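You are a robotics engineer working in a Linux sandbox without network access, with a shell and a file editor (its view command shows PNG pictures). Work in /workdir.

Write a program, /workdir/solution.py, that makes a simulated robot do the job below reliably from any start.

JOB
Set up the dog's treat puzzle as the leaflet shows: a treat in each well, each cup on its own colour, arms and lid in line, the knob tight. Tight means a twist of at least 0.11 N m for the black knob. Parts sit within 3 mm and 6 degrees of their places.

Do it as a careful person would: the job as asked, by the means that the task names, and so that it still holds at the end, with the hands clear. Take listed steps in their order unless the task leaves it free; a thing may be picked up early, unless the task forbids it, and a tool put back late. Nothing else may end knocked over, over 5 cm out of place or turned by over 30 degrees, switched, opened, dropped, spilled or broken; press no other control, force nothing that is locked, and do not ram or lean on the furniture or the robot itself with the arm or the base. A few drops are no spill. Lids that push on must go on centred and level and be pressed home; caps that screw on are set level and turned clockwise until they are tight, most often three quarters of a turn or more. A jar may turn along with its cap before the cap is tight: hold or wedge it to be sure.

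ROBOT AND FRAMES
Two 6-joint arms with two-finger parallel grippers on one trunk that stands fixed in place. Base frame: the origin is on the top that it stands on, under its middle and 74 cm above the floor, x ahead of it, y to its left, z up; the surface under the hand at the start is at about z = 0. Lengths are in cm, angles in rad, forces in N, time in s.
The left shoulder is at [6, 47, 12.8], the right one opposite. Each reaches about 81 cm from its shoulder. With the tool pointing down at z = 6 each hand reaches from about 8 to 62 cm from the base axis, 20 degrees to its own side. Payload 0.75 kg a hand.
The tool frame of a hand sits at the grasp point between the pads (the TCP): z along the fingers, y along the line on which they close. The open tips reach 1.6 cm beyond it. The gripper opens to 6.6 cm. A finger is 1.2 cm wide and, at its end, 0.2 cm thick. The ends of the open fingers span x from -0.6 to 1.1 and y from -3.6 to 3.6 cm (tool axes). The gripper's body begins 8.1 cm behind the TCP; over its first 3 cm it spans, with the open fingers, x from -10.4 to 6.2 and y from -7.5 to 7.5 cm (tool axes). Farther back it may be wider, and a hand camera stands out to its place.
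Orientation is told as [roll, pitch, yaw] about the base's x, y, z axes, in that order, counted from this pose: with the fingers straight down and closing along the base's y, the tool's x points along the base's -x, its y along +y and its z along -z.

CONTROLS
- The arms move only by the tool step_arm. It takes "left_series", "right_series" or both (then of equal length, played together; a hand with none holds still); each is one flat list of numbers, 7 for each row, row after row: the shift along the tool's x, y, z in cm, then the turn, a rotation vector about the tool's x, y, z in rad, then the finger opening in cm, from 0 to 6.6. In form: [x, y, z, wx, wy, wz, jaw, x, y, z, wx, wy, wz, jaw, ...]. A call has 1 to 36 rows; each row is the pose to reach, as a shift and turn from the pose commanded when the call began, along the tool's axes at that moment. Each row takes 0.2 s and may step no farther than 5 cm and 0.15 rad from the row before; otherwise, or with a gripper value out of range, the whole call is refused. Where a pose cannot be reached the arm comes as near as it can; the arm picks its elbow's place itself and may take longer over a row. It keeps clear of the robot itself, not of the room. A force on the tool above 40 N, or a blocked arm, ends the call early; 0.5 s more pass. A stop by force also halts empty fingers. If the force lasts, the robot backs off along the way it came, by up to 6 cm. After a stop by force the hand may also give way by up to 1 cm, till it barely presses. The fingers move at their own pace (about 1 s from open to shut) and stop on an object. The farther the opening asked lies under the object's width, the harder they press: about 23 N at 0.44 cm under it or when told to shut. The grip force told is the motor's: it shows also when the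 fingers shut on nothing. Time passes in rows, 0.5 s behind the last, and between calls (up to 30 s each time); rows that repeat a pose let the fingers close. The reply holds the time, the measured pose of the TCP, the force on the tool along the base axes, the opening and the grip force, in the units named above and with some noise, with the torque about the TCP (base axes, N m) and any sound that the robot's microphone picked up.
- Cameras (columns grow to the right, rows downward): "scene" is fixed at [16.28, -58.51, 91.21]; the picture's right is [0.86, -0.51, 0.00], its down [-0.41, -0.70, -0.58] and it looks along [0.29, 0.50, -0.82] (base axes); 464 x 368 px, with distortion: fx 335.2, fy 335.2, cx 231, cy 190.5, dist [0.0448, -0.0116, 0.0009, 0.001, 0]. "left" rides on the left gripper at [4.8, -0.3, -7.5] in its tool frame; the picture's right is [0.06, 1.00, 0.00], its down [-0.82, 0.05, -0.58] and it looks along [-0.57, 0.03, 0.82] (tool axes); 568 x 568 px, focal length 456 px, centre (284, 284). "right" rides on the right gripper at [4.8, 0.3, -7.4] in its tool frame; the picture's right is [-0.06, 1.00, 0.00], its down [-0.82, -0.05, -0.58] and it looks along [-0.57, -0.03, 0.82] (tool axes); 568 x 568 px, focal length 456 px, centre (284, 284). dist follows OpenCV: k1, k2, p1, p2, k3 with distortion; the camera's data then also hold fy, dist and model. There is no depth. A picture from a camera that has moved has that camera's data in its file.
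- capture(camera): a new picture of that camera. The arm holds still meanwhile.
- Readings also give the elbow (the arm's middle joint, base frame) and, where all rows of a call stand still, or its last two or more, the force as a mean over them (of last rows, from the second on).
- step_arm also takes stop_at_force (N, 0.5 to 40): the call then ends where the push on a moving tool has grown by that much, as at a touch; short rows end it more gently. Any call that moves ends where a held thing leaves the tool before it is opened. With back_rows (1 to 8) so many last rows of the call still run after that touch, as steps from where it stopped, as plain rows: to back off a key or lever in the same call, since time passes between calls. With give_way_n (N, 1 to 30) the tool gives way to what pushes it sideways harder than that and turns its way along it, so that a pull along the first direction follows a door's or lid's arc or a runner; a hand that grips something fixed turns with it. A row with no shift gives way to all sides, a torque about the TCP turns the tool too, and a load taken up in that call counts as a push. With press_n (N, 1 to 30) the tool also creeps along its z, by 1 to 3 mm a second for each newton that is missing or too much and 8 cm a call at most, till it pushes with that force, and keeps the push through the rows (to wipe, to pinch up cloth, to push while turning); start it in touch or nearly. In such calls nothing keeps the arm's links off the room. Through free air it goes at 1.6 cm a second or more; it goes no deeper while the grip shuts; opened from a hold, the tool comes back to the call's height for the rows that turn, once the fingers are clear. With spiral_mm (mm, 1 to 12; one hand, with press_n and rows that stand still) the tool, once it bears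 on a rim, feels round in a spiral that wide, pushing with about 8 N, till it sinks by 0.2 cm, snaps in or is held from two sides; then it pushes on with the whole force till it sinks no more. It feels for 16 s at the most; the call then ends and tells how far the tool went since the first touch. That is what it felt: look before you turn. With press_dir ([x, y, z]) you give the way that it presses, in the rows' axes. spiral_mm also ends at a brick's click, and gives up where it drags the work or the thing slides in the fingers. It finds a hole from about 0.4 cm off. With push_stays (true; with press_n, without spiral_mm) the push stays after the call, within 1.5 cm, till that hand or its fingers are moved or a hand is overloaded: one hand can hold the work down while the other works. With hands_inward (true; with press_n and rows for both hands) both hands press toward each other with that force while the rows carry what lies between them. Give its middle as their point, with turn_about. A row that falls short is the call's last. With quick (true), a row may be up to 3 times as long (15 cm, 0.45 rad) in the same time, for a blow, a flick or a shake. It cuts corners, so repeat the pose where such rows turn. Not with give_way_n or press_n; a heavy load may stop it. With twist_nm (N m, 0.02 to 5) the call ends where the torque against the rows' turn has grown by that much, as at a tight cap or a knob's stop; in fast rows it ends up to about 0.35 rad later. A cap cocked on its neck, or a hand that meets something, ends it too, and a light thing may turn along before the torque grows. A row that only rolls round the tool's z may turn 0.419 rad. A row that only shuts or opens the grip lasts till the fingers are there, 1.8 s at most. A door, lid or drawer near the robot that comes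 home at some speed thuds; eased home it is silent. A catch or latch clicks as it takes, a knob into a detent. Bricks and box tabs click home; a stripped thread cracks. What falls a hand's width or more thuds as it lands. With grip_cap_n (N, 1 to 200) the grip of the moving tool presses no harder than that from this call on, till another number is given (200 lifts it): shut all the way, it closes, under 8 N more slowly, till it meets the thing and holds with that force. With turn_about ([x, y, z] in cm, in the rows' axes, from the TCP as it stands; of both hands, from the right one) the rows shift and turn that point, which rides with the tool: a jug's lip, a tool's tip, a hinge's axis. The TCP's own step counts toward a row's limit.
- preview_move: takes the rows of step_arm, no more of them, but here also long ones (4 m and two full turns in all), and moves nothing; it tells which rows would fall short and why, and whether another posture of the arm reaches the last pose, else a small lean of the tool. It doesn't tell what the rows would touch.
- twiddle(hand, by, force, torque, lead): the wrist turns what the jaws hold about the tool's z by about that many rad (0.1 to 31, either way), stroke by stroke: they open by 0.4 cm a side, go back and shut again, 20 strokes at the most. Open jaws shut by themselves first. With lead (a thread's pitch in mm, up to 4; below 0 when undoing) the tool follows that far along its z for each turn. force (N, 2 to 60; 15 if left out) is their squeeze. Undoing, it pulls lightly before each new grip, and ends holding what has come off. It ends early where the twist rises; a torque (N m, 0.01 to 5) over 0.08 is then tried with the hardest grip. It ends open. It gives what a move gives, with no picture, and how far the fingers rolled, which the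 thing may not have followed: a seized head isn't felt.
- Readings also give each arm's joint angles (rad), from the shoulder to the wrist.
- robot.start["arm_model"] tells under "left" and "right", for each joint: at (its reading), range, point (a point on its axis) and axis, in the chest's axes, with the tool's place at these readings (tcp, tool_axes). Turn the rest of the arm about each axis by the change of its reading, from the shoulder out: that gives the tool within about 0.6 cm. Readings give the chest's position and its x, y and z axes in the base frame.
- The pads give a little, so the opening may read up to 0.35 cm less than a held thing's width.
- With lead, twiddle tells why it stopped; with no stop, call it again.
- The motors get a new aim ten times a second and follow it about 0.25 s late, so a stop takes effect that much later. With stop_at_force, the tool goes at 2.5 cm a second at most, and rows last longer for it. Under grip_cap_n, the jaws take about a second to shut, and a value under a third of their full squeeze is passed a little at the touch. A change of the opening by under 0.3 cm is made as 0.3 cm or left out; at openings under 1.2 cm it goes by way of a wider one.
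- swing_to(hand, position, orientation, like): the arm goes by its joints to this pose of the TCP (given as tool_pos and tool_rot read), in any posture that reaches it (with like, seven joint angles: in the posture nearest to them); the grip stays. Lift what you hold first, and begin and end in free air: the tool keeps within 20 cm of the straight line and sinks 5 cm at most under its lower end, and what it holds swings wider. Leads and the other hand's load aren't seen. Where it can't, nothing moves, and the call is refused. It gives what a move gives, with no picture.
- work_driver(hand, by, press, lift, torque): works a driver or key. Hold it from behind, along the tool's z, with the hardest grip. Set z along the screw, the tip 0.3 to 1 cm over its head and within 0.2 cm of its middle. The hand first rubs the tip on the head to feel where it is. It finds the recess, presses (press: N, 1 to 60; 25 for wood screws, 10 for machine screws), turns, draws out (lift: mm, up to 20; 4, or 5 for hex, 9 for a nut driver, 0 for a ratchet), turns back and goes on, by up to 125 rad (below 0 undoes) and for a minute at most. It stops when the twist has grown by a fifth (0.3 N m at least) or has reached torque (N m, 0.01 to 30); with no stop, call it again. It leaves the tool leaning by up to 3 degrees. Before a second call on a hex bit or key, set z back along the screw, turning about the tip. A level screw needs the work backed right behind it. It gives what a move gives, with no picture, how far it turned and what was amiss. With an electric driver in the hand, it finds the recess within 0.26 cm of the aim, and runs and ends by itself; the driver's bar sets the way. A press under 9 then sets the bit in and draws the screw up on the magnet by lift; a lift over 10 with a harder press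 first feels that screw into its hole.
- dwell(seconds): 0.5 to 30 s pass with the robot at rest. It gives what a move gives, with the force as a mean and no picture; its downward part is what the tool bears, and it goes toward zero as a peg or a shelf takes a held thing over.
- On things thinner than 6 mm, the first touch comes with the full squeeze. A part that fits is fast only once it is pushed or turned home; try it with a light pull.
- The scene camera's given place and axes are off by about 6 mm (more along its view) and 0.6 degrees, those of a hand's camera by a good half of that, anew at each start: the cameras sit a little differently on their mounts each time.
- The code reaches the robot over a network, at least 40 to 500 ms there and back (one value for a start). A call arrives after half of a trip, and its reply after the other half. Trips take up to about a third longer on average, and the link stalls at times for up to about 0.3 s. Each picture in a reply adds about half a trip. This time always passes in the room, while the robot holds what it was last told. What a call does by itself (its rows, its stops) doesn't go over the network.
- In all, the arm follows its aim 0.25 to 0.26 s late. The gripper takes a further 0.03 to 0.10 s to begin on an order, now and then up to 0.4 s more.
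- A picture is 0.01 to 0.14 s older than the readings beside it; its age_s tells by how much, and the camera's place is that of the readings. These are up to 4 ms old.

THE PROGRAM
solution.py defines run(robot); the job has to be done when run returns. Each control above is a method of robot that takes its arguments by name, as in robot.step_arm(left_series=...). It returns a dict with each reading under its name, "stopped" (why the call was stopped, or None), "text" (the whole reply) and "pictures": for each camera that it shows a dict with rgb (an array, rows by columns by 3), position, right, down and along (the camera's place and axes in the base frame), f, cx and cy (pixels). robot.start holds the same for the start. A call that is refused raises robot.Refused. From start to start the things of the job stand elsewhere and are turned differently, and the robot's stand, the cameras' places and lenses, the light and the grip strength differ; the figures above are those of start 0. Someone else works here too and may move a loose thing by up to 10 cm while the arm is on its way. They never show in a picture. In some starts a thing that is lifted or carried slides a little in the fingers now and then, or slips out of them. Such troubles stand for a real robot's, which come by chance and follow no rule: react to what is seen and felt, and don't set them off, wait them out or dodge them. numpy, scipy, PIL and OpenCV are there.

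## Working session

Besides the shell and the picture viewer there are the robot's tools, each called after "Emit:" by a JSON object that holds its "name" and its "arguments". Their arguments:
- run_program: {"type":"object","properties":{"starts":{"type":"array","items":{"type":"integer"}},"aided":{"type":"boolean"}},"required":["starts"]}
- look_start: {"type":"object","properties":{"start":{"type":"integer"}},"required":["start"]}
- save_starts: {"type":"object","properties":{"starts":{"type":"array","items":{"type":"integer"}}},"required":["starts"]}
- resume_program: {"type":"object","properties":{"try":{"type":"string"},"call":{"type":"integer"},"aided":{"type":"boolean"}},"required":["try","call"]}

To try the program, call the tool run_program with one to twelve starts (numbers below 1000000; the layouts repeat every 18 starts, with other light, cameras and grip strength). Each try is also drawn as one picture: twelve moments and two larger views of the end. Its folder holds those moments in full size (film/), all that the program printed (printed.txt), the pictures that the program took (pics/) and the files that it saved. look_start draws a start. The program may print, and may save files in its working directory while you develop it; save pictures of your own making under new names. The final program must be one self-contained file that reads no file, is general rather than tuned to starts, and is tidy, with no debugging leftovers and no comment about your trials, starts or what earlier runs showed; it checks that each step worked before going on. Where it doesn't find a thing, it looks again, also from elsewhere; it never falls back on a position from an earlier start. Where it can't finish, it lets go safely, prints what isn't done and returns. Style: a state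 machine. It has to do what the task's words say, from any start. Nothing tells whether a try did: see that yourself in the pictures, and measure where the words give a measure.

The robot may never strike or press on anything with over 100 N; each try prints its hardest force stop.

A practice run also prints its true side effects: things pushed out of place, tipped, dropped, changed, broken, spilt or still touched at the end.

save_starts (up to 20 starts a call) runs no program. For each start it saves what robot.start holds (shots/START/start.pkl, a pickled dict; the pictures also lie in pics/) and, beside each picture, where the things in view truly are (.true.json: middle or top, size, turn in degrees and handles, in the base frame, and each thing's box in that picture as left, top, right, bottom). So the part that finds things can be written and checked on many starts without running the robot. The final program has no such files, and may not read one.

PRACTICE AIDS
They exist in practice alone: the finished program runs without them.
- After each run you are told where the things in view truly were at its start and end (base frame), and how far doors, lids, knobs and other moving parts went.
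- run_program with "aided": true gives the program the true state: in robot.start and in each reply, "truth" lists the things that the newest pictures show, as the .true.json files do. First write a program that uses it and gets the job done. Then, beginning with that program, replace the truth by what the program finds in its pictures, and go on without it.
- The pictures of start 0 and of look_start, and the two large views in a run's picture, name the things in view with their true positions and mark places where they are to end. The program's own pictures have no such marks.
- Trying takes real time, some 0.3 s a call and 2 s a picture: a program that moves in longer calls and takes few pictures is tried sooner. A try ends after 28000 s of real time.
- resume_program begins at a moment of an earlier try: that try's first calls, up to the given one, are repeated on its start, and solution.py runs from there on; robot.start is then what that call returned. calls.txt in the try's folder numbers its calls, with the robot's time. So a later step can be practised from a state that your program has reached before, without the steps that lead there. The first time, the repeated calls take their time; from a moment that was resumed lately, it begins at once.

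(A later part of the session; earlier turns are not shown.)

```bash
cd /workdir && cat src/f_scene.py src/g_rig.py
```

```text
# ---------------------------------------------------------------- the scene

@dataclass(eq=False)
class Part:
    name: str
    pose: tuple         # in the base frame while loose, in the tool's while held, in the board's once placed

    @property
    def shape(self):
        return SHAPES[self.name]


class Scene:
    """What is known of the table and of the things on it."""

    CELLS = np.stack(np.meshgrid(np.arange(8.0, 86.0), np.arange(-75.0, 76.0), [0.0], indexing="ij"), -1)[:, :, 0]
    ROBOT = np.vstack([circle(radius, z, x, y, 24) for x, y, radius, top in
                       ((0, 0, 5, 40), (4, 47, 7, 14), (4, -47, 7, 14)) for z in range(2, top, 3)])

    def __init__(self, calibration):
        self.calibration = calibration
        self.loose, self.placed = [], {}
        self.bare, self.pale, self.filled = np.zeros((3, *self.CELLS.shape[:2]))
        self.walls = self.ROBOT

    @property
    def board(self):
        return self.calibration.board

    def on_board(self, but=None):
        return [(POST, self.board)] + [(part.shape, compose(self.board, part.pose))
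                                       for part in self.placed.values() if part is not but]

    def lying(self, but=None):
        return [(part.shape, part.pose) for part in self.loose if part is not but]

    def obstacles(self, but=None):
        things = [(BOARD, self.board)] + self.on_board(but) + self.lying(but)
        return np.vstack([self.walls] + [apply(pose, shape.top) for shape, pose in things])

    @staticmethod
    def hidden(view, things, margin=3):
        mask = view.hidden.copy()
        for shape, pose in things:
            body = apply(pose, shape.hull)
            if ((body - view.camera[0]) @ view.camera[1][:, 2]).max() > 1.0:
                view.cover(body, margin, mask)
        return mask

    def seat(self, step):
        x, y, z = step.seat
        if step.carrier in self.placed:
            carrier = self.placed[step.carrier].pose
            x, y = carrier[0][:2] + rz(wrap(heading(carrier[1]), np.pi))[:2, :2] @ [x, y]
        return compose(self.board, upright(x, y, z))

    def turns(self):
        """How the arms and the lid on the post are turned against the board, from the lowest up."""
        return {step: wrap(heading(part.pose[1]), np.pi) for step, part in self.placed.items() if not part.shape.is_round}

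    def turn_layer(self, layer, yaw):
        """Notes the turn of an arm or the lid on the post; treats ride along."""
        turn = np.zeros(3), rz(wrap(yaw - heading(self.placed[layer].pose[1]), np.pi))
        for step, part in self.placed.items():
            if layer in (step, step.carrier):
                part.pose = compose(turn, part.pose)

    def clutter(self, view, shape, z, but=None):
        """Mask of what may hide a part that stands at a height, or be taken for it."""
        things = [(other, pose) for other, pose in self.on_board(but) if pose[0][2] + other.height > z + 0.5]
        mask = self.hidden(view, things, 2)
        if shape.colour in SPOTS:
            view.cover(apply(self.board, circle(SPOT_RADIUS, BOARD_TOP, *SPOTS[shape.colour])), 2, mask)
        return mask

    def sight(self, view, name):
        """Fits of the loose parts of a kind that a picture shows on the table or in the tray."""
        hidden = self.hidden(view, [(BOARD, self.board)] + self.on_board(), 1)
        shape = SHAPES[name]
        for fit in find_parts(view, name, TRAY_TOP * (name == "treat"), hidden):
            table = share_around(view, "table", shape, fit.pose, hidden)
            if name == "treat":
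                if share_around(view, "orange", shape, fit.pose, hidden) < 0.4:
                    yield fit
            elif table > 0.45:
                yield fit

    def sight_strays(self, view, name):
        """Fits of the parts of a kind that have fallen onto the board or the topmost layer."""
        layers = [(shape, pose) for shape, pose in self.on_board() if not shape.is_round]
        for support, pose in [(BOARD, self.board)] + layers[-1:]:
            z = pose[0][2] + support.height
            for fit in find_parts(view, name, z, self.clutter(view, SHAPES[name], z)):
                is_known = any(norm(there[0] - fit.pose[0]) < 2.2 for _, there in self.on_board())
                if part_gap(fit.pose[0][None], support, pose) < 0.0 and fit.match > 0.75 and not is_known:
                    yield fit

    def sightings(self, view, names, strays=False):
        """The loose parts in a picture, each with how well it is seen."""
        return [(fit.match * fit.seen / norm(fit.pose[0] - view.camera[0]), Part(name, fit.pose)) for name in names
                for fit in chain(self.sight(view, name), self.sight_strays(view, name) if strays else ())]

    def adopt(self, sightings):
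        """Of several sightings of one part the best counts."""
        found = []
        for _, part in sorted(sightings, key=lambda sighting: -sighting[0]):
            same = [other for other in found if other.name == part.name
                    and (part.name != "treat" or norm(other.pose[0] - part.pose[0]) < 2.2)]
            if not same and norm(self.walls - part.pose[0], axis=1).min() > 2.0:
                found.append(part)
        names = {part.name for part in found}
        self.loose = [part for part in self.loose if part.name not in names] + found

    def map_table(self, view):
        uv = view.project(self.CELLS)
        near = norm(self.CELLS - view.camera[0], axis=-1) < 75
        seen = near & view.shows(uv, self.hidden(view, [(BOARD, self.board)] + self.on_board() + self.lying()))
        self.filled += seen
        self.bare += seen * (sample(view.masks["table"], uv) > 0.5)
        self.pale += seen * (sample(view.masks["pale"], uv) > 0.5)

    def distance_to(self, points):
        gaps = self.CELLS[:, :, None, :2] - np.asarray(points)[:, :2]
        return norm(gaps, axis=-1).min(-1, initial=99.0)

    def tray_cells(self):
        """The cells round treats that lie close to at least two others."""
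        treats = np.array([part.pose[0] for part in self.loose if part.name == "treat"]).reshape(-1, 3)
        near = (norm(treats[:, None] - treats, axis=-1) < 8.0).sum(1) > 2
        return self.distance_to(treats[near]) < 6.5

    def raise_walls(self):
        """Pale things that hide the table, like leaflet, jar and wall, rise steeply from their near side."""
        covered = (self.bare < 0.3 * self.filled) & ~self.tray_cells()
        pale = ndimage.uniform_filter(1.0 * (covered & (self.pale > 0)), 5) > 0.3
        blocked = ndimage.binary_opening(ndimage.binary_closing(covered & pale, np.ones((5, 5))), np.ones((4, 4)))
        depth = np.zeros(blocked.shape)
        for i in range(1, len(depth)):
            depth[i] = np.where(blocked[i], depth[i - 1] + 1, np.where(self.filled[i] == 0, depth[i - 1], 0))
        cells, height = self.CELLS[depth > 0], np.minimum(2.0 + 3.0 * depth[depth > 0], 32.0)
        shell = (ndimage.binary_erosion(depth > 0) == 0)[depth > 0]
        columns = [cells[shell & (height > z)] + z * UP for z in range(1, 32, 3)]
        self.walls = np.vstack([self.ROBOT, (cells + height[:, None] * UP)[height < 32]] + columns)

    def room(self, but):
        """For each cell, how far the bare table reaches round it."""
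        free = (self.bare > 0.5 * self.filled) & ~self.tray_cells()
        for shape, pose in [(BOARD, self.board)] + self.lying(but):
            free &= self.distance_to(apply(pose, shape.top)) > 1.2
        return ndimage.distance_transform_edt(np.pad(free, 1))[1:-1, 1:-1]


# ---------------------------------------------------------------- planning

TILTS = (0.0, 0.12, 0.24, 0.36, 0.48, 0.6, -0.15, -0.3)
TRAVEL_HEIGHT = 18.0


@dataclass
class Stance:
    """How a hand holds a part, and at which heading; the cost is infinite where it can't."""
    hand: Hand
    tilt: float
    along: float
    yaw: float = 0.0
    cost: float = np.inf


def grips(hands, shape):
    return [Stance(hand, tilt, along) for hand in hands for tilt in TILTS
            for along in ((0.0,) if shape.is_round else (0.0, 4.5, -4.5))]


def jaw_for(shape):
    return min(2 * shape.half_width + 1.3, FULL_OPENING)


def best_stance(grip, shape, pose, lift, obstacles, ruled_out):
    """The best heading at which a grip holds a part at a pose and can lift it clear."""
    hand, best = grip.hand, replace(grip, cost=np.inf)
    azimuth = hand.arm.azimuth(pose[0])
    yaws = azimuth + np.arange(24) * np.pi / 12 if shape.is_round else heading(pose[1]) + np.array([0.0, np.pi])
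    obstacles = obstacles[norm((obstacles - pose[0])[:, :2], axis=1) < 26]
    for yaw in sorted(yaws, key=lambda yaw: abs(wrap(yaw - azimuth))):
        cost = 0.25 * abs(wrap(yaw - azimuth))
        if cost > best.cost:
            break
        tool = grip_pose(shape, pose, yaw, grip.tilt, grip.along)
        margin = min(hand.margin(tool), hand.margin(raised(tool, lift)))
        if margin < 0.025 or hand.arm.crowds_foot(tool) or any(
                name == hand.name and norm(tool[0] - other[0]) < 2 and norm(rlog(tool[1].T @ other[1])) < 0.1
                for name, other in ruled_out):
            continue
        gap = gripper_gap(obstacles, tool, jaw_for(shape))
        cost += 6 * max(0.0, 0.2 - margin) + 0.5 * max(0.0, 2.2 - gap) ** 2
        if gap > 0.3 and cost < best.cost:
            best = replace(grip, yaw=yaw, cost=cost)
    return best


def best_move(picks, puts):
    """The cheapest pair of stances with the same grip: its cost and the first of the two."""
    return min(((pick.cost + put.cost + 2.5 * abs(pick.tilt) + 0.25 * abs(pick.along), pick)
                for pick, put in zip(picks, puts)), key=lambda move: move[0])


def stroke_of(grip, shape, pose, obstacles):
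    """The headings from which and to which a grip can turn a part clockwise on the spot."""
    hand, azimuth = grip.hand, grip.hand.arm.azimuth(pose[0])
    obstacles = obstacles[norm((obstacles - pose[0])[:, :2], axis=1) < 26]

    def is_free(yaw):
        tool = grip_pose(shape, pose, yaw, grip.tilt, 0.0)
        return (min(hand.margin(tool), hand.margin(raised(tool, 3.0))) > 0.04 and not hand.arm.crowds_foot(tool)
                and gripper_gap(obstacles, tool, FULL_OPENING) > 1.0)

    return [max(takewhile(is_free, azimuth + way * np.arange(0.0, 3.0, 0.1)), key=lambda yaw: way * yaw, default=azimuth)
            for way in (1, -1)]


def clearance(hand, tool, obstacles):
    """Least distance from obstacles to a hand at a pose and to what it carries."""
    free, load = gripper_gap(obstacles, tool, hand.opening), hand.load
    return min(free, part_gap(obstacles, load.shape, compose(tool, load.pose))) if load else free


def route(hand, goal, obstacles):
    """A path to a pose that passes over the puzzle and, drawn in if need be, round tall things."""
    arm, start = hand.arm, hand.tool
    if norm((goal[0] - start[0])[:2]) < 2.0 and norm(rlog(goal[1].T @ start[1])) < 0.15:
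        return arm.path([start, goal])
    over = [raised(pose, max(0.0, TRAVEL_HEIGHT - pose[0][2])) for pose in (start, goal)]
    wanted, best = min(2.0, *(clearance(hand, pose, obstacles) for pose in (start, goal))) - 0.2, None
    for radius in (90, 48, 40, 30):
        inner = [arm.from_polar(np.minimum(arm.to_polar(pose), [9, radius, 99, 9, 9, 9, 9])) for pose in over]
        path = arm.path([start, over[0], *inner, over[1], goal])
        least = min(clearance(hand, pose, obstacles) for pose in path)
        if best is None or least > best[0] + 0.1:
            best = least, path
        if least > wanted:
            break
    return best[1]


def viewpoint(hand, point, distance, turn=0.0, tilt=0.0):
    """A pose from which the hand's camera has a point above its fingers."""
    axes = attitude(hand.arm.azimuth(point) + turn, tilt)
    position = point - axes @ (hand.mount[0] + distance * np.array([-0.34, 0.0, 0.94]))
    return hand.arm.within_reach((position, axes), 1.5)


# ---------------------------------------------------------------- both hands at the table

class GiveUp(Exception):
    """The job can't be finished."""


class Rig:
    """Moves one hand at a time and keeps track of the board."""

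    SURVEY = (0.45, 0.0, -0.45, -0.9, -1.35)        # azimuths, counted towards the arm's own side
    BOARD_VIEWS = ((30, 0.0, -0.1), (24, 0.9, 0.1), (33, -0.9, -0.15), (22, -0.4, 0.2), (27, 0.45, -0.25),
                   (36, 0.3, 0.0), (36, -0.3, -0.2), (28, 1.4, 0.0))    # distance, turn and tilt
    CLOSE_VIEWS = ((20, 0.0, -0.1), (20, 0.8, 0.0), (20, -0.8, 0.0), (26, 0.0, -0.3))

    def __init__(self, robot):
        self.robot = robot
        self.calibration = Calibration()
        self.hands = [Hand(robot, i, name, self.calibration) for i, name in enumerate(("left", "right"))]
        self.scene = Scene(self.calibration)
        self.knows_board = False

    def obstacles(self):
        return self.scene.obstacles() if self.knows_board else self.scene.walls

    def go(self, hand, pose):
        for other in self.hands:
            if other is not hand:
                self.park(other)
        hand.travel(route(hand, pose, self.obstacles()))

    def park(self, hand):
        pose = hand.arm.outlook(0.3 * hand.arm.side, 22, 30, -0.2)
        if norm(pose[0] - hand.tool[0]) > 5:
            hand.travel(route(hand, pose, self.obstacles()))

    def nearest_first(self, point):
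        return sorted(self.hands, key=lambda hand: norm(hand.arm.shoulder - point))

    def looks(self, places):
        """Pictures from those of the places (hand, pose) that are safe to go to."""
        for hand, pose in places:
            if hand.margin(pose) > -0.03 and pose[0][2] > 14.5 and clearance(hand, pose, self.obstacles()) > 3:
                self.go(hand, pose)
                yield hand, hand.look()

    def places_round(self, point, hands):
        return [(hand, viewpoint(hand, point, *view)) for hand in hands for view in self.BOARD_VIEWS]

    def places_close_to(self, point, hands):
        return [(hand, viewpoint(hand, point + 3.0 * UP, *view)) for hand in hands for view in self.CLOSE_VIEWS]

    def places_beside_stack(self, first):
        """Poses from which a camera looks across the layers at their long sides."""
        middle, places = self.scene.board[0] + 5.0 * UP, []
        for hand in sorted(self.hands, key=lambda hand: hand is not first):
            turn = wrap(heading(self.scene.board[1]) + np.pi / 2 - hand.arm.azimuth(middle), np.pi)
            for distance, more, tilt in ((23, 0.0, 0.15), (24, -0.6 * np.sign(turn), 0.2), (27, 0.3 * np.sign(turn), 0.1)):
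                places.append((hand, viewpoint(hand, middle, distance, turn + more, tilt)))
        return places

    def places_anywhere(self, hands):
        return [(hand, hand.arm.outlook(azimuth * hand.arm.side, radius, z, tilt))
                for radius, z, tilt, shift in ((24, 28, -0.25, 0.0), (38, 28, -0.3, -0.22), (22, 26, -0.55, 0.2))
                for hand in hands for azimuth in np.add(self.SURVEY, shift)]

    def see_board(self, hand, view, spots=None):
        """Fits the board in a picture and learns from it; None if the picture speaks against it.

        With a list of spots, which it adds to, it also finds a board that lies elsewhere.
        """
        hidden, board = self.scene.hidden(view, self.scene.on_board()), self.scene.board

        def attempts():
            if self.knows_board:
                yield board, [0.5, 0.5, 0.3, 0.01, 0.01, 0.03], 4, 0.75
                yield board, [0.5, 0.5, 0.3, 0.01, 0.01, 0.03], 14, 0.75
            if spots is not None:
                spots.extend(board_spots(view, hidden))
                for guess in list(guess_board(spots))[:4]:
                    yield guess, [3, 3, 1.5, 0.1, 0.1, 0.2], 28, 0.8

        for guess, spread, reach, least_match in attempts():
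            fit = fit_shape(view, BOARD, guess, spread, reach, pivot=view.tool[0], hidden=hidden)
            if fit.match > least_match and fit.seen > (0.03 if guess is board else 0.3):
                if self.calibration.update(hand, view, fit, self.knows_board):
                    self.knows_board = True
                    return fit
            if guess is board and fit.seen < 0.06:
                return replace(fit, information=np.zeros((6, 6)))
        return None

    def find_board(self, hands):
        spots = []
        places = self.places_round(self.scene.board[0], hands) * self.knows_board + self.places_anywhere(hands)
        for hand, view in self.looks(places):
            fit = self.see_board(hand, view, spots)
            if fit and fit.slack(10.0) < 0.05:
                return view
        raise GiveUp("the board can't be found")
```

```bash
cd /workdir && sed -n 1,300p src/h_job.py
```

```text
# ---------------------------------------------------------------- the job

class Job(Rig):
    """The state machine: each state is a method that returns the next one."""

    TRIES = 8           # setbacks in one step
    PATIENCE = 200      # states in one step
    TIGHT = 0.17        # N m over the twist of the freely turning knob
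    ASKEW = 0.07        # rad by which board, arms and lid may differ
    COMB = 5.2          # this far from the post the layers are squeezed into line
    RIM_GAP = 0.4       # the fingertips stay this far over a well

    def __init__(self, robot):
        super().__init__(robot)
        self.steps = leaflet()
        self.knob = next(step for step in self.steps if step.name == "knob")
        self.task = self.step = self.part = self.stance = self.spot = self.origin = self.stroke = self.lost_at = None
        self.setbacks = self.effort = self.fumbles = 0
        self.ruled_out, self.pictures, self.free_twists = [], [], []
        self.is_tight = False

    @property
    def hand(self):
        return self.stance.hand

    def run(self):
        state = self.survey
        while state:
            self.effort += 1
            try:
                if self.setbacks > self.TRIES or self.effort > self.PATIENCE:
                    raise GiveUp("this step keeps failing")
                state = state()
            except (Setback, self.robot.Refused) as trouble:
                print(trouble)
                self.setbacks += 1
                state = self.recover
            except GiveUp as reason:
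                print(reason)
                state = self.give_up()

    # getting to know the table

    def survey(self):
        for hand in self.hands:
            self.park(hand)
        self.pictures = []
        for hand in self.hands:
            pictures = []
            for azimuth in self.SURVEY:
                self.go(hand, hand.arm.outlook(azimuth * hand.arm.side, 22, 30, -0.2))
                pictures.append(hand.snap())
            if not hand.learn_camera(pictures):
                raise Setback(f"the {hand.name} camera doesn't show its fingers well")
            self.pictures += [(hand, picture) for picture in pictures]
            for picture in pictures:
                self.see_board(hand, hand.view(picture), [])
        return self.calibrate

    def calibrate(self):
        if not self.knows_board:
            self.find_board(self.hands)
        for hand in reversed(self.hands):
            good = 0
            for place in self.BOARD_VIEWS:
                for _, view in self.looks([(hand, viewpoint(hand, self.scene.board[0], *place))]):
                    good += self.see_board(hand, view, []) is not None
                if good == 5:
                    break
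            if good < 3:
                self.find_board([hand])
                raise Setback(f"the {hand.name} hand has seen too little of the board")
        return self.take_stock

    def take_stock(self):
        views = [hand.view(picture) for hand, picture in self.pictures]
        sightings = [sighting for view in views for sighting in self.scene.sightings(view, SHAPES)]
        self.scene.adopt(sightings)
        for view in views:
            self.scene.map_table(view)
        self.scene.raise_walls()
        self.scene.loose = []
        self.scene.adopt(sightings)
        return self.next_step

    # choosing what to do

    def next_step(self):
        placed, turns = self.scene.placed, self.scene.turns()
        is_askew = np.ptp([0.0, *turns.values()]) > self.ASKEW * (1 if self.is_tight else 2)
        tasks = [(layer, self.square) for layer in turns if is_askew]
        tasks += [(self.knob, self.reach_knob)] * (self.knob in placed and not self.is_tight)
        tasks += [(step, self.locate) for step in self.steps if step not in placed] + [(None, self.review)]
        if tasks[0] != self.task:
            self.task, self.setbacks, self.effort, self.ruled_out = tasks[0], 0, 0, []
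        self.step, state = self.task
        self.part = placed.get(self.step, self.part)
        return state

    def candidates(self):
        return [part for part in self.scene.loose if part.name == self.step.name]

    def locate(self):
        """Looks for the step's part, first where it was last known to be."""
        lost_at, self.lost_at = self.lost_at, None
        near = [] if lost_at is None else self.places_round(lost_at, self.nearest_first(lost_at)[:1])[:5]
        board = self.places_round(self.scene.board[0], self.nearest_first(self.scene.board[0])[:1])
        for places in (near, self.places_anywhere(self.hands) + board):
            if self.candidates() and places is not near:
                break
            for hand, view in self.looks(places):
                self.see_board(hand, view, [])
                sightings = self.scene.sightings(view, [self.step.name], strays=True)
                if sightings:
                    self.scene.adopt(sightings)
                    break
        if not self.candidates():
            raise GiveUp(f"no {self.step.name} can be found")
        return self.plan

    def goal(self):
        """Where the step's part is to be let go, and the height from which it has to go straight down."""
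        shape, seat = SHAPES[self.step.name], self.scene.seat(self.step)
        lowest = self.step.rim + self.RIM_GAP + shape.bite - shape.height
        return raised(seat, max(0.0, lowest - seat[0][2])), self.step.entry

    def target(self):
        return (self.spot, 1.0) if self.spot else self.goal()

    def stances(self, pose, entry, obstacles, among=None):
        shape = self.part.shape
        return [best_stance(grip, shape, pose, entry + 0.8 - pose[0][2], obstacles, self.ruled_out)
                for grip in among or grips(self.hands, shape)]

    def seatings(self, obstacles):
        """The stances at the goal; a part goes onto the post only if it is held by its middle."""
        return [replace(put, cost=np.inf) if put.along else put for put in self.stances(*self.goal(), obstacles)]

    def resting_place(self, picks, puts, obstacles):
        """The best spot on the table to set the part down at and take it anew: (cost, pick, spot)."""
        shape, room = self.part.shape, self.scene.room(self.part)
        picks = [pick for pick in picks if pick.cost < np.inf]
        shoulders = [[stance.hand.arm.shoulder for stance in stances if stance.cost < np.inf] for stances in (picks, puts)]
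        best, spots = (np.inf, None, None), []
        if not all(shoulders):
            return best
        for i, j in np.argwhere(room[::2, ::2] > shape.half_width + 1.0) * 2:
            for yaw in [0.0] if shape.is_round else np.arange(6) * np.pi / 6:
                ends = np.outer([-1, 1], rz(yaw)[:2, 0]) * (shape.half_length - shape.half_width) + [i, j]
                if ndimage.map_coordinates(room, ends.T, order=1).min() > shape.half_width + 1.0:
                    spot = upright(*self.scene.CELLS[i, j], yaw)
                    reach = max(norm(np.array(side) - spot[0], axis=1).min() for side in shoulders)
                    spots.append((max(reach, 50.0) - 0.5 * min(room[i, j], 7.0), spot))
        for _, spot in sorted(spots, key=lambda spot: spot[0])[:40]:
            cost, pick = best_move(picks, self.stances(spot, 2.0, obstacles, picks))
            if cost < best[0]:
                cost += best_move(self.stances(spot, 2.0, obstacles), puts)[0]
                best = min(best, (cost, pick, spot), key=lambda way: way[0])
        return best

    def plan(self):
        shoulder = self.nearest_first(np.mean([part.pose[0] for part in self.candidates()], axis=0))[0].arm.shoulder
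        for self.part in sorted(self.candidates(), key=lambda part: (part is not self.part, norm(part.pose[0] - shoulder))):
            obstacles = self.scene.obstacles(but=self.part)
            picks = self.stances(self.part.pose, self.part.pose[0][2] + self.part.shape.bite + 1.2, obstacles)
            puts = self.seatings(obstacles)
            if min(put.cost for put in puts) == np.inf:
                raise GiveUp(f"no hand can bring the {self.step.name} {self.step.where}")
            if min(pick.cost for pick in picks) == np.inf:
                continue
            (cost, self.stance), self.spot = best_move(picks, puts), None
            if cost > 3.0:
                detour, pick, spot = self.resting_place(picks, puts, obstacles)
                if detour + 1.5 < cost:
                    cost, self.stance, self.spot = detour, pick, spot
            if cost < np.inf:
                return self.approach
        raise GiveUp(f"no hand can take the {self.step.name}")

    # taking a part

    def yaw_at(self, pose):
        """The stance's heading, made to agree with a long part at a pose."""
        return self.stance.yaw + (0.0 if self.part.shape.is_round else wrap(heading(pose[1]) - self.stance.yaw, np.pi))

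    def pick_pose(self):
        pose = self.part.pose
        return grip_pose(self.part.shape, pose, self.yaw_at(pose), self.stance.tilt, self.stance.along)

    def refit(self, view, slack):
        shape, pose = self.part.shape, self.part.pose
        hidden = self.scene.clutter(view, shape, pose[0][2] + 0.8 * shape.height)
        return fit_standing(view, shape, pose, slack, hidden)

    def approach(self):
        hand, part, shape = self.hand, self.part, self.part.shape
        hand.jaw = jaw_for(shape)
        self.go(hand, backed(self.pick_pose(), shape.bite + 4.5))
        if not hand.can_reach(self.pick_pose()):
            self.ruled_out.append((hand.name, self.pick_pose()))
            return self.plan
        view = hand.look()
        fit = self.refit(view, 1.0)
        fits = [fit] if fit.match > 0.7 and fit.seen > 0.25 else list(self.scene.sight(view, part.name))
        if not fits:
            self.scene.loose, self.lost_at = [other for other in self.scene.loose if other.name != part.name], part.pose[0]
            raise Setback(f"the {part.name} isn't where it was")
        was, part.pose = part.pose, min((fit.pose for fit in fits), key=lambda pose: norm(pose[0] - part.pose[0]))
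        if part.name == "treat" and norm(part.pose[0] - was[0]) > 1.5:
            self.scene.loose = [other for other in self.scene.loose if other.name != "treat"]
            self.scene.loose += [Part("treat", fit.pose) for fit in fits]
        turned_by = 0.0 if shape.is_round else abs(wrap(heading(part.pose[1]) - heading(was[1]), np.pi))
        return self.plan if norm(part.pose[0] - was[0]) > 1.5 or turned_by > 0.15 else self.grasp

    def grasp(self):
        hand, part, shape = self.hand, self.part, self.part.shape
        hand.nudge(raised(self.pick_pose(), shape.bite + 1.2), TIP)
        fit = self.refit(hand.look(), 0.4)
        if fit.match < 0.55 or norm(fit.twist[:3]) > 0.6:
            raise Setback(f"the {part.name} has moved")
        part.pose = fit.pose
        hand.settle(raised(self.pick_pose(), shape.bite + 0.5), TIP, 0.2, 0.35)
        if shape.bite > 0.8:
            hand.nudge(raised(self.pick_pose(), 0.6), TIP)
        hand.settle(self.pick_pose(), TIP, 0.12, 0.15)
        hand.shut(shape.squeeze)
        if not hand.fits_round(shape):
            raise Setback(f"the fingers missed the {part.name}")
        self.origin, self.fumbles = hand.tool, 0
        lever = (shape.height - shape.bite / 2) * UP
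        middle = apply(invert(hand.tool), part.pose[0] + lever) * [1.0, 0.0, 1.0]
        axes = attitude(0.0, -np.arcsin(hand.tool[1][2, 0])).T
        self.scene.loose.remove(part)
        part.pose, hand.load = (middle - axes @ lever, axes), part
        hand.slide(raised(hand.tool, 2.5))
        hand.look()
        return self.carry

    # putting it in its place

    def tool_over(self, z):
        """The tool's pose with the part upright over its target, its underside at a height."""
        pose = self.target()[0]
        return compose(upright(*pose[0][:2], z, self.yaw_at(pose)), invert(self.part.pose))

    def underside(self):
        return apply(self.hand.tool, self.part.pose[0])[2]

    def set_aside(self):
        """Chooses a spot at which the part in the hand is put down to be taken anew."""
        obstacles = self.scene.obstacles()
        self.spot = self.resting_place([replace(self.stance, cost=0.0)], self.seatings(obstacles), obstacles)[2]
        if self.spot is None:
            raise GiveUp(f"no hand can bring the {self.step.name} {self.step.where}")
        return self.carry

    def carry(self):
        hand, (pose, entry), obstacles = self.hand, self.target(), self.scene.obstacles()
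        [put] = self.stances(pose, entry, obstacles, [self.stance])
        if put.cost == np.inf:
            return self.set_aside
        self.stance = put
        self.go(hand, self.tool_over(entry + 4.5))
        if not hand.can_reach(self.tool_over(pose[0][2])):
            self.ruled_out.append((hand.name, self.tool_over(pose[0][2])))
            return self.carry
        view = hand.look()
        if not self.spot:
            fit = self.see_board(hand, view)
            if fit is None or fit.slack(10.0) > 0.1:
                view = self.find_board([hand])
            self.see_layers(view)
            if norm(self.target()[0][0] - pose[0]) > 1.0:
                return self.carry
            if norm(hand.miss(self.tool_over(entry + 4.5), self.part.pose[0])) > 4.0:
                self.go(hand, self.tool_over(entry + 4.5))
        return self.lower

    def lower(self):
        hand, entry = self.hand, self.target()[1]
        hand.nudge(self.tool_over(entry + 1.3), self.part.pose[0])
        view = hand.look()
        if not self.spot:
            if not self.see_board(hand, view):
                raise Setback("the board isn't where it was")
            self.see_layers(view)
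        tolerance = 0.3 if self.spot else 0.12 if self.step.rim else 0.08
        hand.settle(self.tool_over(entry + 0.45), self.part.pose[0], tolerance, 0.25)
        return self.insert

    def sink(self, z, slack):
        """Lowers the part's underside to a height; False if something holds it up."""
        for push in (0.0, 0.3, 0.5):
            if self.underside() < z + slack:
                break
            if push == 0.5 and self.target()[1] == POST_TOP and self.underside() > z + 0.5:
                self.hand.feel_for_hole()
            if self.underside() > z + slack:
                self.hand.nudge(self.tool_over(z - push), self.part.pose[0], touching=True)
        return self.underside() < z + slack
```

```bash
cd /workdir && sed -n 300,570p src/h_job.py
```

```text
        return self.underside() < z + slack

    def insert(self):
        (bottom, entry), hand = self.target(), self.hand
        bottom = bottom[0][2]
        is_down = all(self.sink(z, 0.45) for z in entry - np.array([0.8, 2.2, 3.7, 5.2, 6.7]) if z > bottom + 0.6)
        if is_down and self.step.rim and not self.spot:
            bottom = max(self.step.seat[2], self.underside() - tip_level(hand.tool) + self.step.rim + self.RIM_GAP)
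            is_down = self.sink(bottom, 0.25)
            hand.settle(self.tool_over(bottom), self.part.pose[0], 0.25, 0.2)
        elif is_down:
            is_down = self.sink(bottom - 0.1, 0.25) or self.underside() < bottom + min(0.4, 0.6 * (entry - bottom))
        if not is_down:
            hand.slide(self.tool_over(entry + 1.0))
            raise Setback(f"the {self.part.name} doesn't go down")
        return self.release

    def release(self):
        hand, part = self.hand, self.part
        pose = compose(hand.tool, part.pose)
        hand.open(jaw_for(part.shape) - 0.6 * (self.step.rim > 0))
        hand.load = None
        part.pose = upright(*pose[0][:2], 0.0 if self.spot else self.step.seat[2], heading(pose[1]))
        hand.slide(raised(hand.tool, max(part.shape.bite + 6.0, self.target()[1] + 3 - pose[0][2])))
        if self.spot:
            self.scene.loose.append(part)
            return self.plan
        part.pose = compose(invert(self.scene.board), part.pose)
        self.scene.placed[self.step] = part
        return self.check

    # turning things on the post

    def post_grip(self, yaw):
        """The tool's pose round the step's part on the post."""
        pose = compose(self.scene.board, upright(0.0, 0.0, self.part.pose[0][2] + 0.2))
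        return grip_pose(self.part.shape, pose, yaw, self.stance.tilt, 0.0)

    def swing_round(self, yaw):
        """Turns the hand about the post to a heading."""
        was, self.stance.yaw = self.stance.yaw, yaw
        if self.stance.tilt == 0.0:
            self.hand.roll(was - yaw)
        else:
            yaws = np.linspace(was, yaw, 2 + int(abs(yaw - was) / 0.08))[1:]
            self.hand.travel([self.post_grip(yaw) for yaw in yaws], touching=self.hand.jaw == 0.0)

    def hover_over_post(self, pose, opening):
        self.hand.jaw = opening
        self.go(self.hand, raised(pose, KNOB_LOOSE + SHAPES["knob"].height + 1.5 - tip_level(pose)))

    def look_at_post(self):
        view = self.hand.look()
        if not self.see_board(self.hand, view):
            self.hand.slide(raised(self.hand.tool, 4.0))
            self.find_board([self.hand])
            raise Setback("the board isn't where it was")
        return view

    def reach_knob(self):
        """Brings that hand over the knob which can turn it in the longest strokes."""
        shape, pose = self.part.shape, compose(self.scene.board, self.part.pose)
        obstacles = self.scene.obstacles(but=self.part)
        strokes = [(grip, stroke_of(grip, shape, pose, obstacles)) for grip in grips(self.hands, shape)]
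        self.stance, self.stroke = max(strokes, key=lambda way: (
            np.ptp(way[1]) / (1 + 5 * abs(way[0].tilt)) - 0.001 * norm(way[0].hand.arm.shoulder - pose[0])))
        if np.ptp(self.stroke) < 0.3:
            raise GiveUp("no hand can turn the knob")
        self.stance.yaw = self.stroke[0]
        self.hover_over_post(self.post_grip(self.stance.yaw), 5.4)
        return self.grip_knob

    def grip_knob(self):
        hand, knob = self.hand, self.part
        fit = self.inspect(self.step, self.look_at_post())
        if fit.match < 0.6:
            raise Setback("the knob isn't seen on the post")
        knob.pose = upright(0.0, 0.0, np.clip(fit.pose[0][2], KNOB_HOME, KNOB_LOOSE))
        hand.settle(self.post_grip(self.stance.yaw), TIP * [0.0, 0.0, 0.5], 0.1, 0.3)
        hand.shut(18.0 + 4.0 * self.setbacks)
        if not hand.fits_round(knob.shape):
            raise Setback("the fingers missed the knob")
        if knob.pose[0][2] > KNOB_LOOSE - 0.12:
            hand.nudge(raised(hand.tool, -0.3), TIP, touching=True)
        return self.turn_knob

    def turn_knob(self):
        """One stroke; near its home the knob is turned bit by bit, feeling the twist."""
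        hand, (start, end) = self.hand, self.stroke
        is_high = self.part.pose[0][2] > KNOB_HOME + 0.35
        excess = strained = 0.0
        while self.stance.yaw > end and not self.is_tight:
            stride = 2.0 if is_high else 0.5 if excess < 0.07 else 0.2
            self.swing_round(max(end, self.stance.yaw - stride))
            if is_high:
                self.free_twists.append(hand.twist)
                continue
            free = np.median(self.free_twists or [0.1])
            excess = hand.twist - free
            self.is_tight = excess > self.TIGHT and hand.feel_twist() - free > self.TIGHT
            strained += stride * (excess > 0.1)
            if strained > 1.5 and not self.is_tight:
                raise Setback("the fingers slip on the knob")
        hand.open(5.4)
        if self.is_tight:
            hand.slide(raised(hand.tool, 5.0))
            return self.see_stack
        self.swing_round(start)
        return self.grip_knob

    def square(self):
        """Combs the layers into line: the fingers go down beside the post, slide out to one end and shut."""
        shape, turns = self.part.shape, np.unwrap(list(self.scene.turns().values()), period=np.pi)
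        was = wrap((turns.min() + turns.max()) / 2, np.pi)
        goal = was - np.clip(was, -0.5, 0.5)
        for layer in self.scene.turns():
            self.scene.turn_layer(layer, goal)
        start, end = (compose(self.scene.board, upright(0.0, 0.0, self.step.seat[2] + 0.9, yaw)) for yaw in (was, goal))
        obstacles = self.scene.obstacles()
        combs = [best_stance(replace(grip, along=along), shape, end, 8.0, obstacles, self.ruled_out)
                 for grip in grips(self.hands, shape) if not grip.along for along in (self.COMB, -self.COMB)]
        combs = [comb for comb in combs if comb.cost < np.inf and all(
            comb.hand.margin(grip_pose(shape, raised(start, z), comb.yaw + was - goal, comb.tilt, 0.0)) > 0.0 for z in (0, 8))]
        if not combs:
            raise GiveUp("no hand can turn the arms")
        self.stance = comb = min(combs, key=lambda comb: comb.cost + 2.5 * abs(comb.tilt))
        hand, turn = self.hand, was - goal

        def grip(share, along):
            middle = compose(self.scene.board, upright(0.0, 0.0, end[0][2]))
            return grip_pose(shape, middle, comb.yaw + share * turn, comb.tilt, along)

        self.hover_over_post(grip(1.0, 0.0), FULL_OPENING)
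        self.look_at_post()
        hand.settle(raised(grip(1.0, 0.0), hand.tool[0][2] - grip(1.0, 0.0)[0][2] - 1.0), TIP, 0.2, 0.4)
        hand.slide(grip(1.0, 0.0), 0.8)
        hand.travel([grip(share, 0.0) for share in np.linspace(1.0, 0.0, 2 + int(abs(turn) / 0.05))]
                    + [grip(0.0, along) for along in np.linspace(0.0, comb.along, 10)])
        hand.settle(grip(0.0, comb.along), TIP, 0.1, 0.3)
        hand.shut(6.0)
        hand.open(FULL_OPENING)
        hand.slide(raised(hand.tool, TRAVEL_HEIGHT - hand.tool[0][2]))
        return self.see_stack

    # making sure

    def inspect(self, step, view):
        """Fits a placed part in a picture."""
        part = self.scene.placed[step]
        shape, pose = part.shape, compose(self.scene.board, part.pose)
        above = [(other, there) for other, there in self.scene.on_board(but=part)
                 if other is POST and step is not self.knob or there[0][2] > pose[0][2] + 0.8 * shape.height]
        hidden = self.scene.clutter(view, shape, 0.0, part) if shape.colour in SPOTS else self.scene.hidden(view, above)
        if part.name == "treat":
            return fit_sunk_treat(view, self.scene.seat(step), hidden)
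        if shape.is_round:
            return fit_shape(view, shape, pose, [0.3, 0.3, 0.15, 0.003, 0.003, 0.003], 14, hidden=hidden)
        best = None
        for turn in sorted(np.arange(-16, 16) * np.pi / 32, key=abs):
            guess = compose(self.scene.seat(step), (np.zeros(3), part.pose[1] @ rz(turn)))
            fit = fit_shape(view, shape, guess, [0.05, 0.05, 0.05, 0.003, 0.003, 0.1], 9, hidden=hidden)
            best = fit if best is None or fit.match > best.match + 0.1 and fit.seen > 0.12 else best
            if best.match > 0.75 or best.seen < 0.12:
                break
        return best

    def see_layers(self, view):
        """Notes how the arms and the lid on the post are turned; gives those that were seen."""
        seen = set()
        for layer in reversed(self.scene.turns()):
            fit = self.inspect(layer, view)
            if fit.seen > 0.12 and fit.match > 0.65 and fit.information[5, 5] > 1 / 0.005 ** 2:
                self.scene.turn_layer(layer, heading(fit.pose[1]) - heading(self.scene.board[1]))
                seen.add(layer)
        return seen

    def see_stack(self):
        """Looks at the layers from the side until the turn of each is known."""
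        unseen = set(self.scene.turns())
        for hand, view in self.looks(self.places_beside_stack(self.hand)):
            if self.see_board(hand, view, []):
                unseen -= self.see_layers(view)
            if not unseen:
                return self.next_step
        raise Setback("the arms and the lid can't be made out")

    def confirm(self, step, views):
        """Makes sure that a placed part is in its seat; if not, it counts as loose or lost."""
        part = self.scene.placed[step]
        for hand, view in views:
            if not self.see_board(hand, view, []):
                continue
            self.see_layers(view)
            fit, seat = self.inspect(step, view), self.scene.seat(step)
            if fit.seen > 0.15 and fit.match > 0.6:
                off = fit.pose[0] - seat[0]
                if part.shape.is_round:
                    part.pose = upright(*apply(invert(self.scene.board), fit.pose[0])[:2], step.seat[2])
                if norm(off[:2]) < (0.45 if part.name == "treat" else 0.23) and off[2] < 0.35:
                    return
                part.pose = compose(self.scene.board, part.pose)
                self.scene.loose.append(part)
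                break
        else:
            self.lost_at = self.scene.seat(step)[0]
        self.part = self.scene.placed.pop(step)
        raise Setback(f"the {step.name} doesn't sit {step.where}")

    def check(self):
        places = self.places_close_to(self.scene.seat(self.step)[0], [self.hand])
        self.confirm(self.step, chain([(self.hand, self.hand.look())], self.looks(places)))
        return self.next_step

    def review(self):
        """A last look at the cups and the layers."""
        for step in self.steps:
            if "cup" in step.name:
                seat = self.scene.seat(step)[0]
                self.confirm(step, self.looks(self.places_close_to(seat, self.nearest_first(seat))))
        self.see_stack()
        return self.finish if self.next_step() == self.review else self.next_step

    def finish(self):
        for hand in self.hands:
            self.park(hand)
        print("The puzzle is set up.")

    # when things go wrong

    def recover(self):
        if self.task is None:
            return self.survey
        if self.stance is None:
            return self.next_step
        hand = self.hand
        hand.pause()
        load, below = hand.load, hand.tool[0] * [1.0, 1.0, 0.0]
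        if load and hand.fits_round(load.shape):
            self.fumbles += 1
            return self.set_aside if self.fumbles > 1 else self.carry
        hand.let_go()
        hand.slide(raised(hand.tool, max(0.0, TRAVEL_HEIGHT - hand.tool[0][2])))
        if load and norm((self.scene.seat(self.step)[0] - below)[:2]) < 2.0:
            load.pose, self.scene.placed[self.step] = upright(*self.step.seat), load
            return self.check
        if load:
            self.lost_at = below
        return self.next_step

    def put_back(self, hand):
        if hand.load:
            self.go(hand, raised(self.origin, 4.0))
            hand.slide(raised(self.origin, 0.2))

    def give_up(self):
        """Puts back what is in the hand, clears the table and tells what is left to do."""
        for hand in sorted(self.hands, key=lambda hand: hand.jaw):
            for action in (self.put_back, Hand.let_go, self.park):
                try:
                    action(hand)
                except (Setback, self.robot.Refused) as trouble:
                    print(trouble)
        left = [f"{step.name} {step.where}" for step in self.steps if step not in self.scene.placed]
        left += ["knob tight"] * (not self.is_tight)
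        print("Not done:", "; ".join(left) or "arms and lid in line")


def run(robot):
    Job(robot).run()
```

```bash
cd /workdir && cat dev/build.py dev/vw.py dev/snap.py dev/ed.py; ls dev; cat dev/hooks.py 2>/dev/null | head -90
```

```text
import sys,re,glob
src=''.join(open(f).read() for f in sorted(glob.glob('/workdir/src/[a-z]_*.py')))
if 'final' not in sys.argv:
    job=src[src.index('class Job'):]
    states=sorted(set(re.findall(r'(?:return|else|state =) self\.(\w+)(?![\w(.\[])',job))&set(re.findall(r'def (\w+)\(self\)',job)))
    states=sorted(set(states)|{'square','reach_knob','review','locate','finish'})
    opt=dict(a.split('=') for a in sys.argv[1:] if '=' in a)
    res=[(a.split(':')[0],int(a.split(':')[1])) for a in sys.argv[1:] if ':' in a]
    extra=open('/workdir/dev/'+opt['extra']).read() if 'extra' in opt else ''
    src+='\n_STATES = %r\n_RESUME = %r\n_STOP = %r\n_AT = %r\n_EXTRA = %r\n'%(states,res,opt.get('stop','').split(','),opt.get('at'),extra)+open('/workdir/dev/hooks.py').read()
open('/workdir/solution.py','w').write(src)
compile(src,'s','exec'); print(len(src.split('\n')),'lines')
"""vw.py RUN call[:crop] ... -> dev/v.png with the fits drawn"""
import pickle,sys,glob,numpy as np,cv2
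exec(''.join(open('/workdir/src/'+f).read() for f in ('a_head.py','b_parts.py','c_vision.py')))
np.set_printoptions(precision=2,suppress=True,linewidth=200)
ALL={**SHAPES,'board':BOARD,'sunk':SUNK_TREAT}
def load(run):
    D=pickle.load(open(f'/workdir/runs/{run}/log.pkl','rb')); R={}
    for r in D['V']: R[r['call']]=r
    pics=sorted(glob.glob(f'/workdir/runs/{run}/pics/*.png')); pics=[p for p in pics if not p.split('/')[-1].startswith('000')]
    calls=sorted(R)
    if len(pics)!=len(calls): print('pics',len(pics),'calls',len(calls))
    for c,p in zip(calls,pics): R[c]['file']=p
    return R
def mk(r):
    pic=dict(r['pic'],rgb=cv2.imread(r['file'])[...,::-1].copy())
    v=View(pic,r['gains'],r['reading'],r['tool'],r['camera']); v.hide_fingers(r['opening']); v.rgb=pic['rgb']; return v
def draw(v,fits,crop=None,size=380,label='',marks=True):
    x0,y0,w=crop or (0,0,568); k=size/w
    im=cv2.resize(np.ascontiguousarray(v.rgb[y0:y0+w,x0:x0+w,::-1]),(size,size),interpolation=cv2.INTER_CUBIC if k>1 else cv2.INTER_AREA)
    for name,pose,match,seen,cam in fits if marks else []:
        if name is None: continue
        v.camera=cam
        for pts,n,col,_ in model_edges(v,ALL[name],pose):
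            for u in (v.project(pts)+.5-[x0,y0])*k: cv2.circle(im,(int(u[0]),int(u[1])),1,(0,255,0) if match>.6 else (255,0,255),-1)
    cv2.putText(im,label,(3,13),0,.45,(255,255,255),3); cv2.putText(im,label,(3,13),0,.45,(0,0,200),1); return im
def sheet(ims,n=4,out='/workdir/dev/v.png'):
    n=min(n,len(ims)); ims=ims+[ims[0]*0]*(-len(ims)%n)
    cv2.imwrite(out,np.vstack([np.hstack(ims[i:i+n]) for i in range(0,len(ims),n)]))
if __name__=='__main__':
    R=load(sys.argv[1]); ims=[]
    if len(sys.argv)==2:
        for c,r in R.items(): print(c,r['hand'],r['tool'][0],[(f[0],round(f[2],2)) for f in r['fits']][-3:])
        sys.exit()
    for a in sys.argv[2:]:
        marks=not a.endswith('-'); a=a.rstrip('-')
        c,*crop=a.split(':'); r=R[int(c)]; crop=[int(x) for x in crop[0].split(',')] if crop else None
        ims.append(draw(mk(r),r['fits'],crop,label=c+' '+' '.join('%s %.2f'%((f[0] or '')[:5],f[2]) for f in r['fits'][-3:]),marks=marks))
    sheet(ims)
def diag(v,shape,pose,crop=None,size=500,label='',hidden=None):
    x0,y0,w=crop or (0,0,568); k=size/w
    im=cv2.resize(np.ascontiguousarray(v.rgb[y0:y0+w,x0:x0+w,::-1]),(size,size),interpolation=cv2.INTER_CUBIC if k>1 else cv2.INTER_AREA)
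    for pts,n,col,_ in model_edges(v,shape,pose):
        uv=v.project(pts); off,seen,ok=edge_offsets(v,uv,n,col,3,True,hidden)
        for u,o,s,f in zip((uv+.5-[x0,y0])*k,off,seen,ok):
            if s: cv2.circle(im,(int(u[0]),int(u[1])),2,(255,0,255) if not f else (0,255,0) if abs(o)<1.3 else (0,255,255) if o>0 else (255,128,0),-1)
    cv2.putText(im,label,(3,13),0,.45,(0,0,200),1); return im
import pickle,sys,glob
src=''.join(open(f).read() for f in sorted(glob.glob('/workdir/src/[a-z]_*.py')))
exec(src)
np.set_printoptions(precision=2,suppress=True,linewidth=200)
h=open('/workdir/dev/hooks.py').read(); exec(h[h.index('def _unflat'):h.index('def _wrap')])
class Rob: Refused=Exception
_D={}
def snaps(run):
    if run not in _D: _D[run]=pickle.load(open(f'/workdir/runs/{run}/log.pkl','rb'))['S']
    return _D[run]
def job(run,call,idx=-1):
    n,name,f=[s for s in snaps(run) if s[0]==call][idx]
    j=_unflat(f,Rob(),{}); j.at=name; return j
def sub(f,a,b):
    s=open('/workdir/src/'+f).read(); assert s.count(a)==1,(f,a,s.count(a)); open('/workdir/src/'+f,'w').write(s.replace(a,b))
an2.py
an3.py
bar.py
base0.py
base1.py
boards.py
build.py
cal1.pkl
cal1.py
cal2.pkl
cal2.py
cal3.py
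chamf.py
ed.py
exp1.py
exp2.py
exp3.py
exp4.py
fing.py
hooks.py
hs.py
knob.py
lay.py
lay3.py
lg.sh
loadbias.py
loadbias2.py
loads.pkl
loads.py
m_left0.png
m_left1.png
m_right0.png
m_right1.png
m_scene0.png
m_scene1.png
mont.py
mot0.py
ob.py
off.py
pl.py
plan.py
px.py
slips.py
snap.py
snapdiff.py
step.py
step2.py
step3.py
sunk.py
sz.py
v.png
v2.png
vw.py


# ======== development hooks ========
import pickle as _pk, time as _tm, traceback as _tb
np.set_printoptions(precision=2, suppress=True, linewidth=200)
_L = []; _V = []; _T = {}; _N = [0]; _S = []
def _log(*a):
    _L.append('%4d ' % _N[0] + ' '.join(str(x) for x in a))
class _Rob:
    def __init__(s, r): s.r = r; s.start = r.start; s.Refused = r.Refused
    def __getattr__(s, n):
        f = getattr(s.r, n)
        def g(**k):
            out = f(**k); _N[0] += 1
            if n == 'capture': out['pictures'][k['camera']]['call'] = _N[0]
            if out.get('truth'): _T['last'] = out['truth']
            if n not in ('capture', 'preview_move'):
                _T['time'] = out.get('time')
                t = out['text']; odd = [l for l in t.split('\n') if not l.startswith(('left joints', 'right joints')) and not l.startswith(('time', 'left_', 'right_', 'chest', 'truth')) and l.strip()]
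                if odd: _log('   TEXT', n, ' / '.join(odd)[:400])
            elif n == 'preview_move' and 'every row is in reach' not in out: _log('   PREVIEW', out['text'][:300])
            return out
        return g
def _flat(o, memo):
    if id(o) in memo: return ('ref', id(o))
    if isinstance(o, (list, tuple)): return ('seq', type(o).__name__, [_flat(x, memo) for x in o])
    if isinstance(o, dict): return ('dict', [(_flat(k, memo), _flat(v, memo)) for k, v in o.items() if not (isinstance(k, str) and k == 'rgb')])
    if isinstance(o, _Rob): return ('robot',)
    if hasattr(o, '__self__'): return ('meth', _flat(o.__self__, memo), o.__name__)
    if type(o).__name__ in ('Job', 'Hand', 'Arm', 'Calibration', 'Scene', 'Part', 'Step', 'Stance', 'Friction'):
        memo[id(o)] = o; return ('obj', id(o), type(o).__name__, _flat(o.__dict__, memo))
    if isinstance(o, np.ndarray):
        if o.size > 3000: return ('val', _big.setdefault(o.tobytes(), o.copy()))
        return ('val', o.copy())
    return ('val', o)
_big = {}
def _unflat(f, robot, memo):
    k = f[0]
    if k == 'ref': return memo[f[1]]
    if k == 'seq': return {'list': list, 'tuple': tuple}[f[1]](_unflat(x, robot, memo) for x in f[2])
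    if k == 'dict': return {_unflat(a, robot, memo): _unflat(b, robot, memo) for a, b in f[1]}
    if k == 'robot': return robot
    if k == 'meth': return getattr(_unflat(f[1], robot, memo), f[2])
    if k == 'obj':
        o = memo[f[1]] = object.__new__(globals()[f[2]]); o.__dict__.update(_unflat(f[3], robot, memo)); return o
    return f[1].copy() if isinstance(f[1], np.ndarray) else f[1]
def _wrap(cls, name, after=None, before=None):
    if not hasattr(cls, name): return
    f = getattr(cls, name)
    def g(s, *a, **k):
        b = before(s, *a, **k) if before else None
        out = f(s, *a, **k)
        if after: after(s, out, b, *a, **k)
        return out
    g.__name__ = name; setattr(cls, name, g)
_J = []
class _Stop(BaseException): pass
def _state(name):
    def before(j):
        if name in _STOP and _S: raise _Stop
        if not _J: _J.append(j)
        if not _OFF: _S.append((_N[0], name, _flat(j, {})))
        st = j.stance
        _log(name.upper(), '%s %s' % (j.step.name, j.step.where) if name in ('locate', 'square') else '', ('%s yaw %.2f tilt %.2f along %.1f cost %.2f spot %s' % (st.hand.name, st.yaw, st.tilt, st.along, st.cost, j.spot and j.spot[0])) if name in ('approach', 'lower', 'grip_knob') else '')
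    _wrap(Job, name, before=before)
_OFF = False
for _n in _STATES: _state(_n)
def _ff(f): return 'None' if f is None else 'seen %.2f match %.2f tw %s %s' % (f.seen, f.match, f.twist[:3], np.degrees(f.twist[3:]).round(1))
_F = []
_fs = fit_shape
def fit_shape(view, shape, *a, **k):
    f = _fs(view, shape, *a, **k); _F[:] = [f]
    if hasattr(view, 'rec'): view.rec['fits'].append((next((n for n, s in {**SHAPES, 'board': BOARD, 'sunk': SUNK_TREAT}.items() if s.hull is shape.hull), None), f.pose, f.match, f.seen, view.camera))
    return f
def _view(h, v, b, pic):
    v.rec = dict(call=pic.get('call'), hand=h.name, pic={k: x for k, x in pic.items() if k != 'rgb'}, gains=h.gains, reading=v.reading, tool=v.tool, camera=v.camera, opening=h.opening, fits=[], truth=_T.get('last')); _V.append(v.rec)
_wrap(Hand, 'view', _view)
_wrap(Hand, 'learn_camera', lambda h, o, b, p: _log('  camera', h.name, o, h.gains, h.mount_shift))
_wrap(Hand, 'settle', lambda h, o, b, pose, point, *a, **k: _log('  settle n=%d' % (_N[0] - b), apply(pose, point) - apply(h.tool, point), 'bias', (h.friction.state[:6] * 1000).round(0)), lambda h, *a, **k: _N[0])
_wrap(Hand, 'nudge', lambda h, o, b, pose, point, *a, **k: _log('    nudge', 'z %.2f' % apply(pose, point)[2], 'miss', apply(pose, point) - apply(h.tool, point), 'ang %.1f' % np.degrees(norm(rlog(pose[1].T @ h.tool[1]))), 'T' * bool(k.get('touching'))))
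for _n in ('shut', 'open'): _wrap(Hand, _n, lambda h, o, b, *a, **k: _log('  jaw', a, h.opening, 'calls', _N[0] - b, 'tips %.2f' % tip_level(h.tool)), lambda *a: _N[0])
_wrap(Job, 'see_board', lambda j, o, b, *a, **k: _log('  board', a[0].name, 'OK' if o else 'FAIL', _ff(_F[0] if _F else None), 'slack %.3f' % _F[0].slack(10.) if _F else '', 'strain %.0f' % getattr(j.calibration, 'strain', -1), j.calibration.state[-3:-1], '%.1f' % np.degrees(j.calibration.state[-1])), lambda j, *a, **k: _F.clear())
_wrap(Hand, 'measure_load', lambda h, o, b, *a, **k: _log('  load', 'seen %.2f match %.2f' % (o.seen, o.match), 'd', h.load.pose[0] - b[0], np.degrees(rlog(h.load.pose[1] @ b[1].T)).round(1), 'at', h.load.pose[0], 'open', h.opening), lambda h, *a, **k: h.load.pose)
_wrap(Job, 'inspect', lambda j, o, b, step, *a, **k: _log('  inspect', step.name, 'seen %.2f match %.2f' % (o.seen, o.match), 'off', compose(invert(j.scene.seat(step)), o.pose)[0], 'yaw %.1f +-%.1f' % (np.degrees(wrap(heading(o.pose[1]) - heading(j.scene.board[1]), np.pi)), np.degrees(max(o.information[5, 5], 1) ** -.5))))
_wrap(Job, 'take_stock', lambda j, o, b: _log('  stock', [(p.name, p.pose[0].round(1).tolist()) for p in j.scene.loose], len(j.scene.walls)))
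_wrap(Job, 'swing_round', lambda j, o, b, yaw: _log('    swing', '%.2f' % yaw, 'twist %.2f' % j.hand.twist, j.hand.tool[0]))
_wrap(Hand, 'feel_twist', lambda h, o, b: _log('    felt %.2f' % o))
_print = print
def print(*a): _log('PRINT', *a); _print('[%d]' % _N[0], *a)
def _defaults(r):
```

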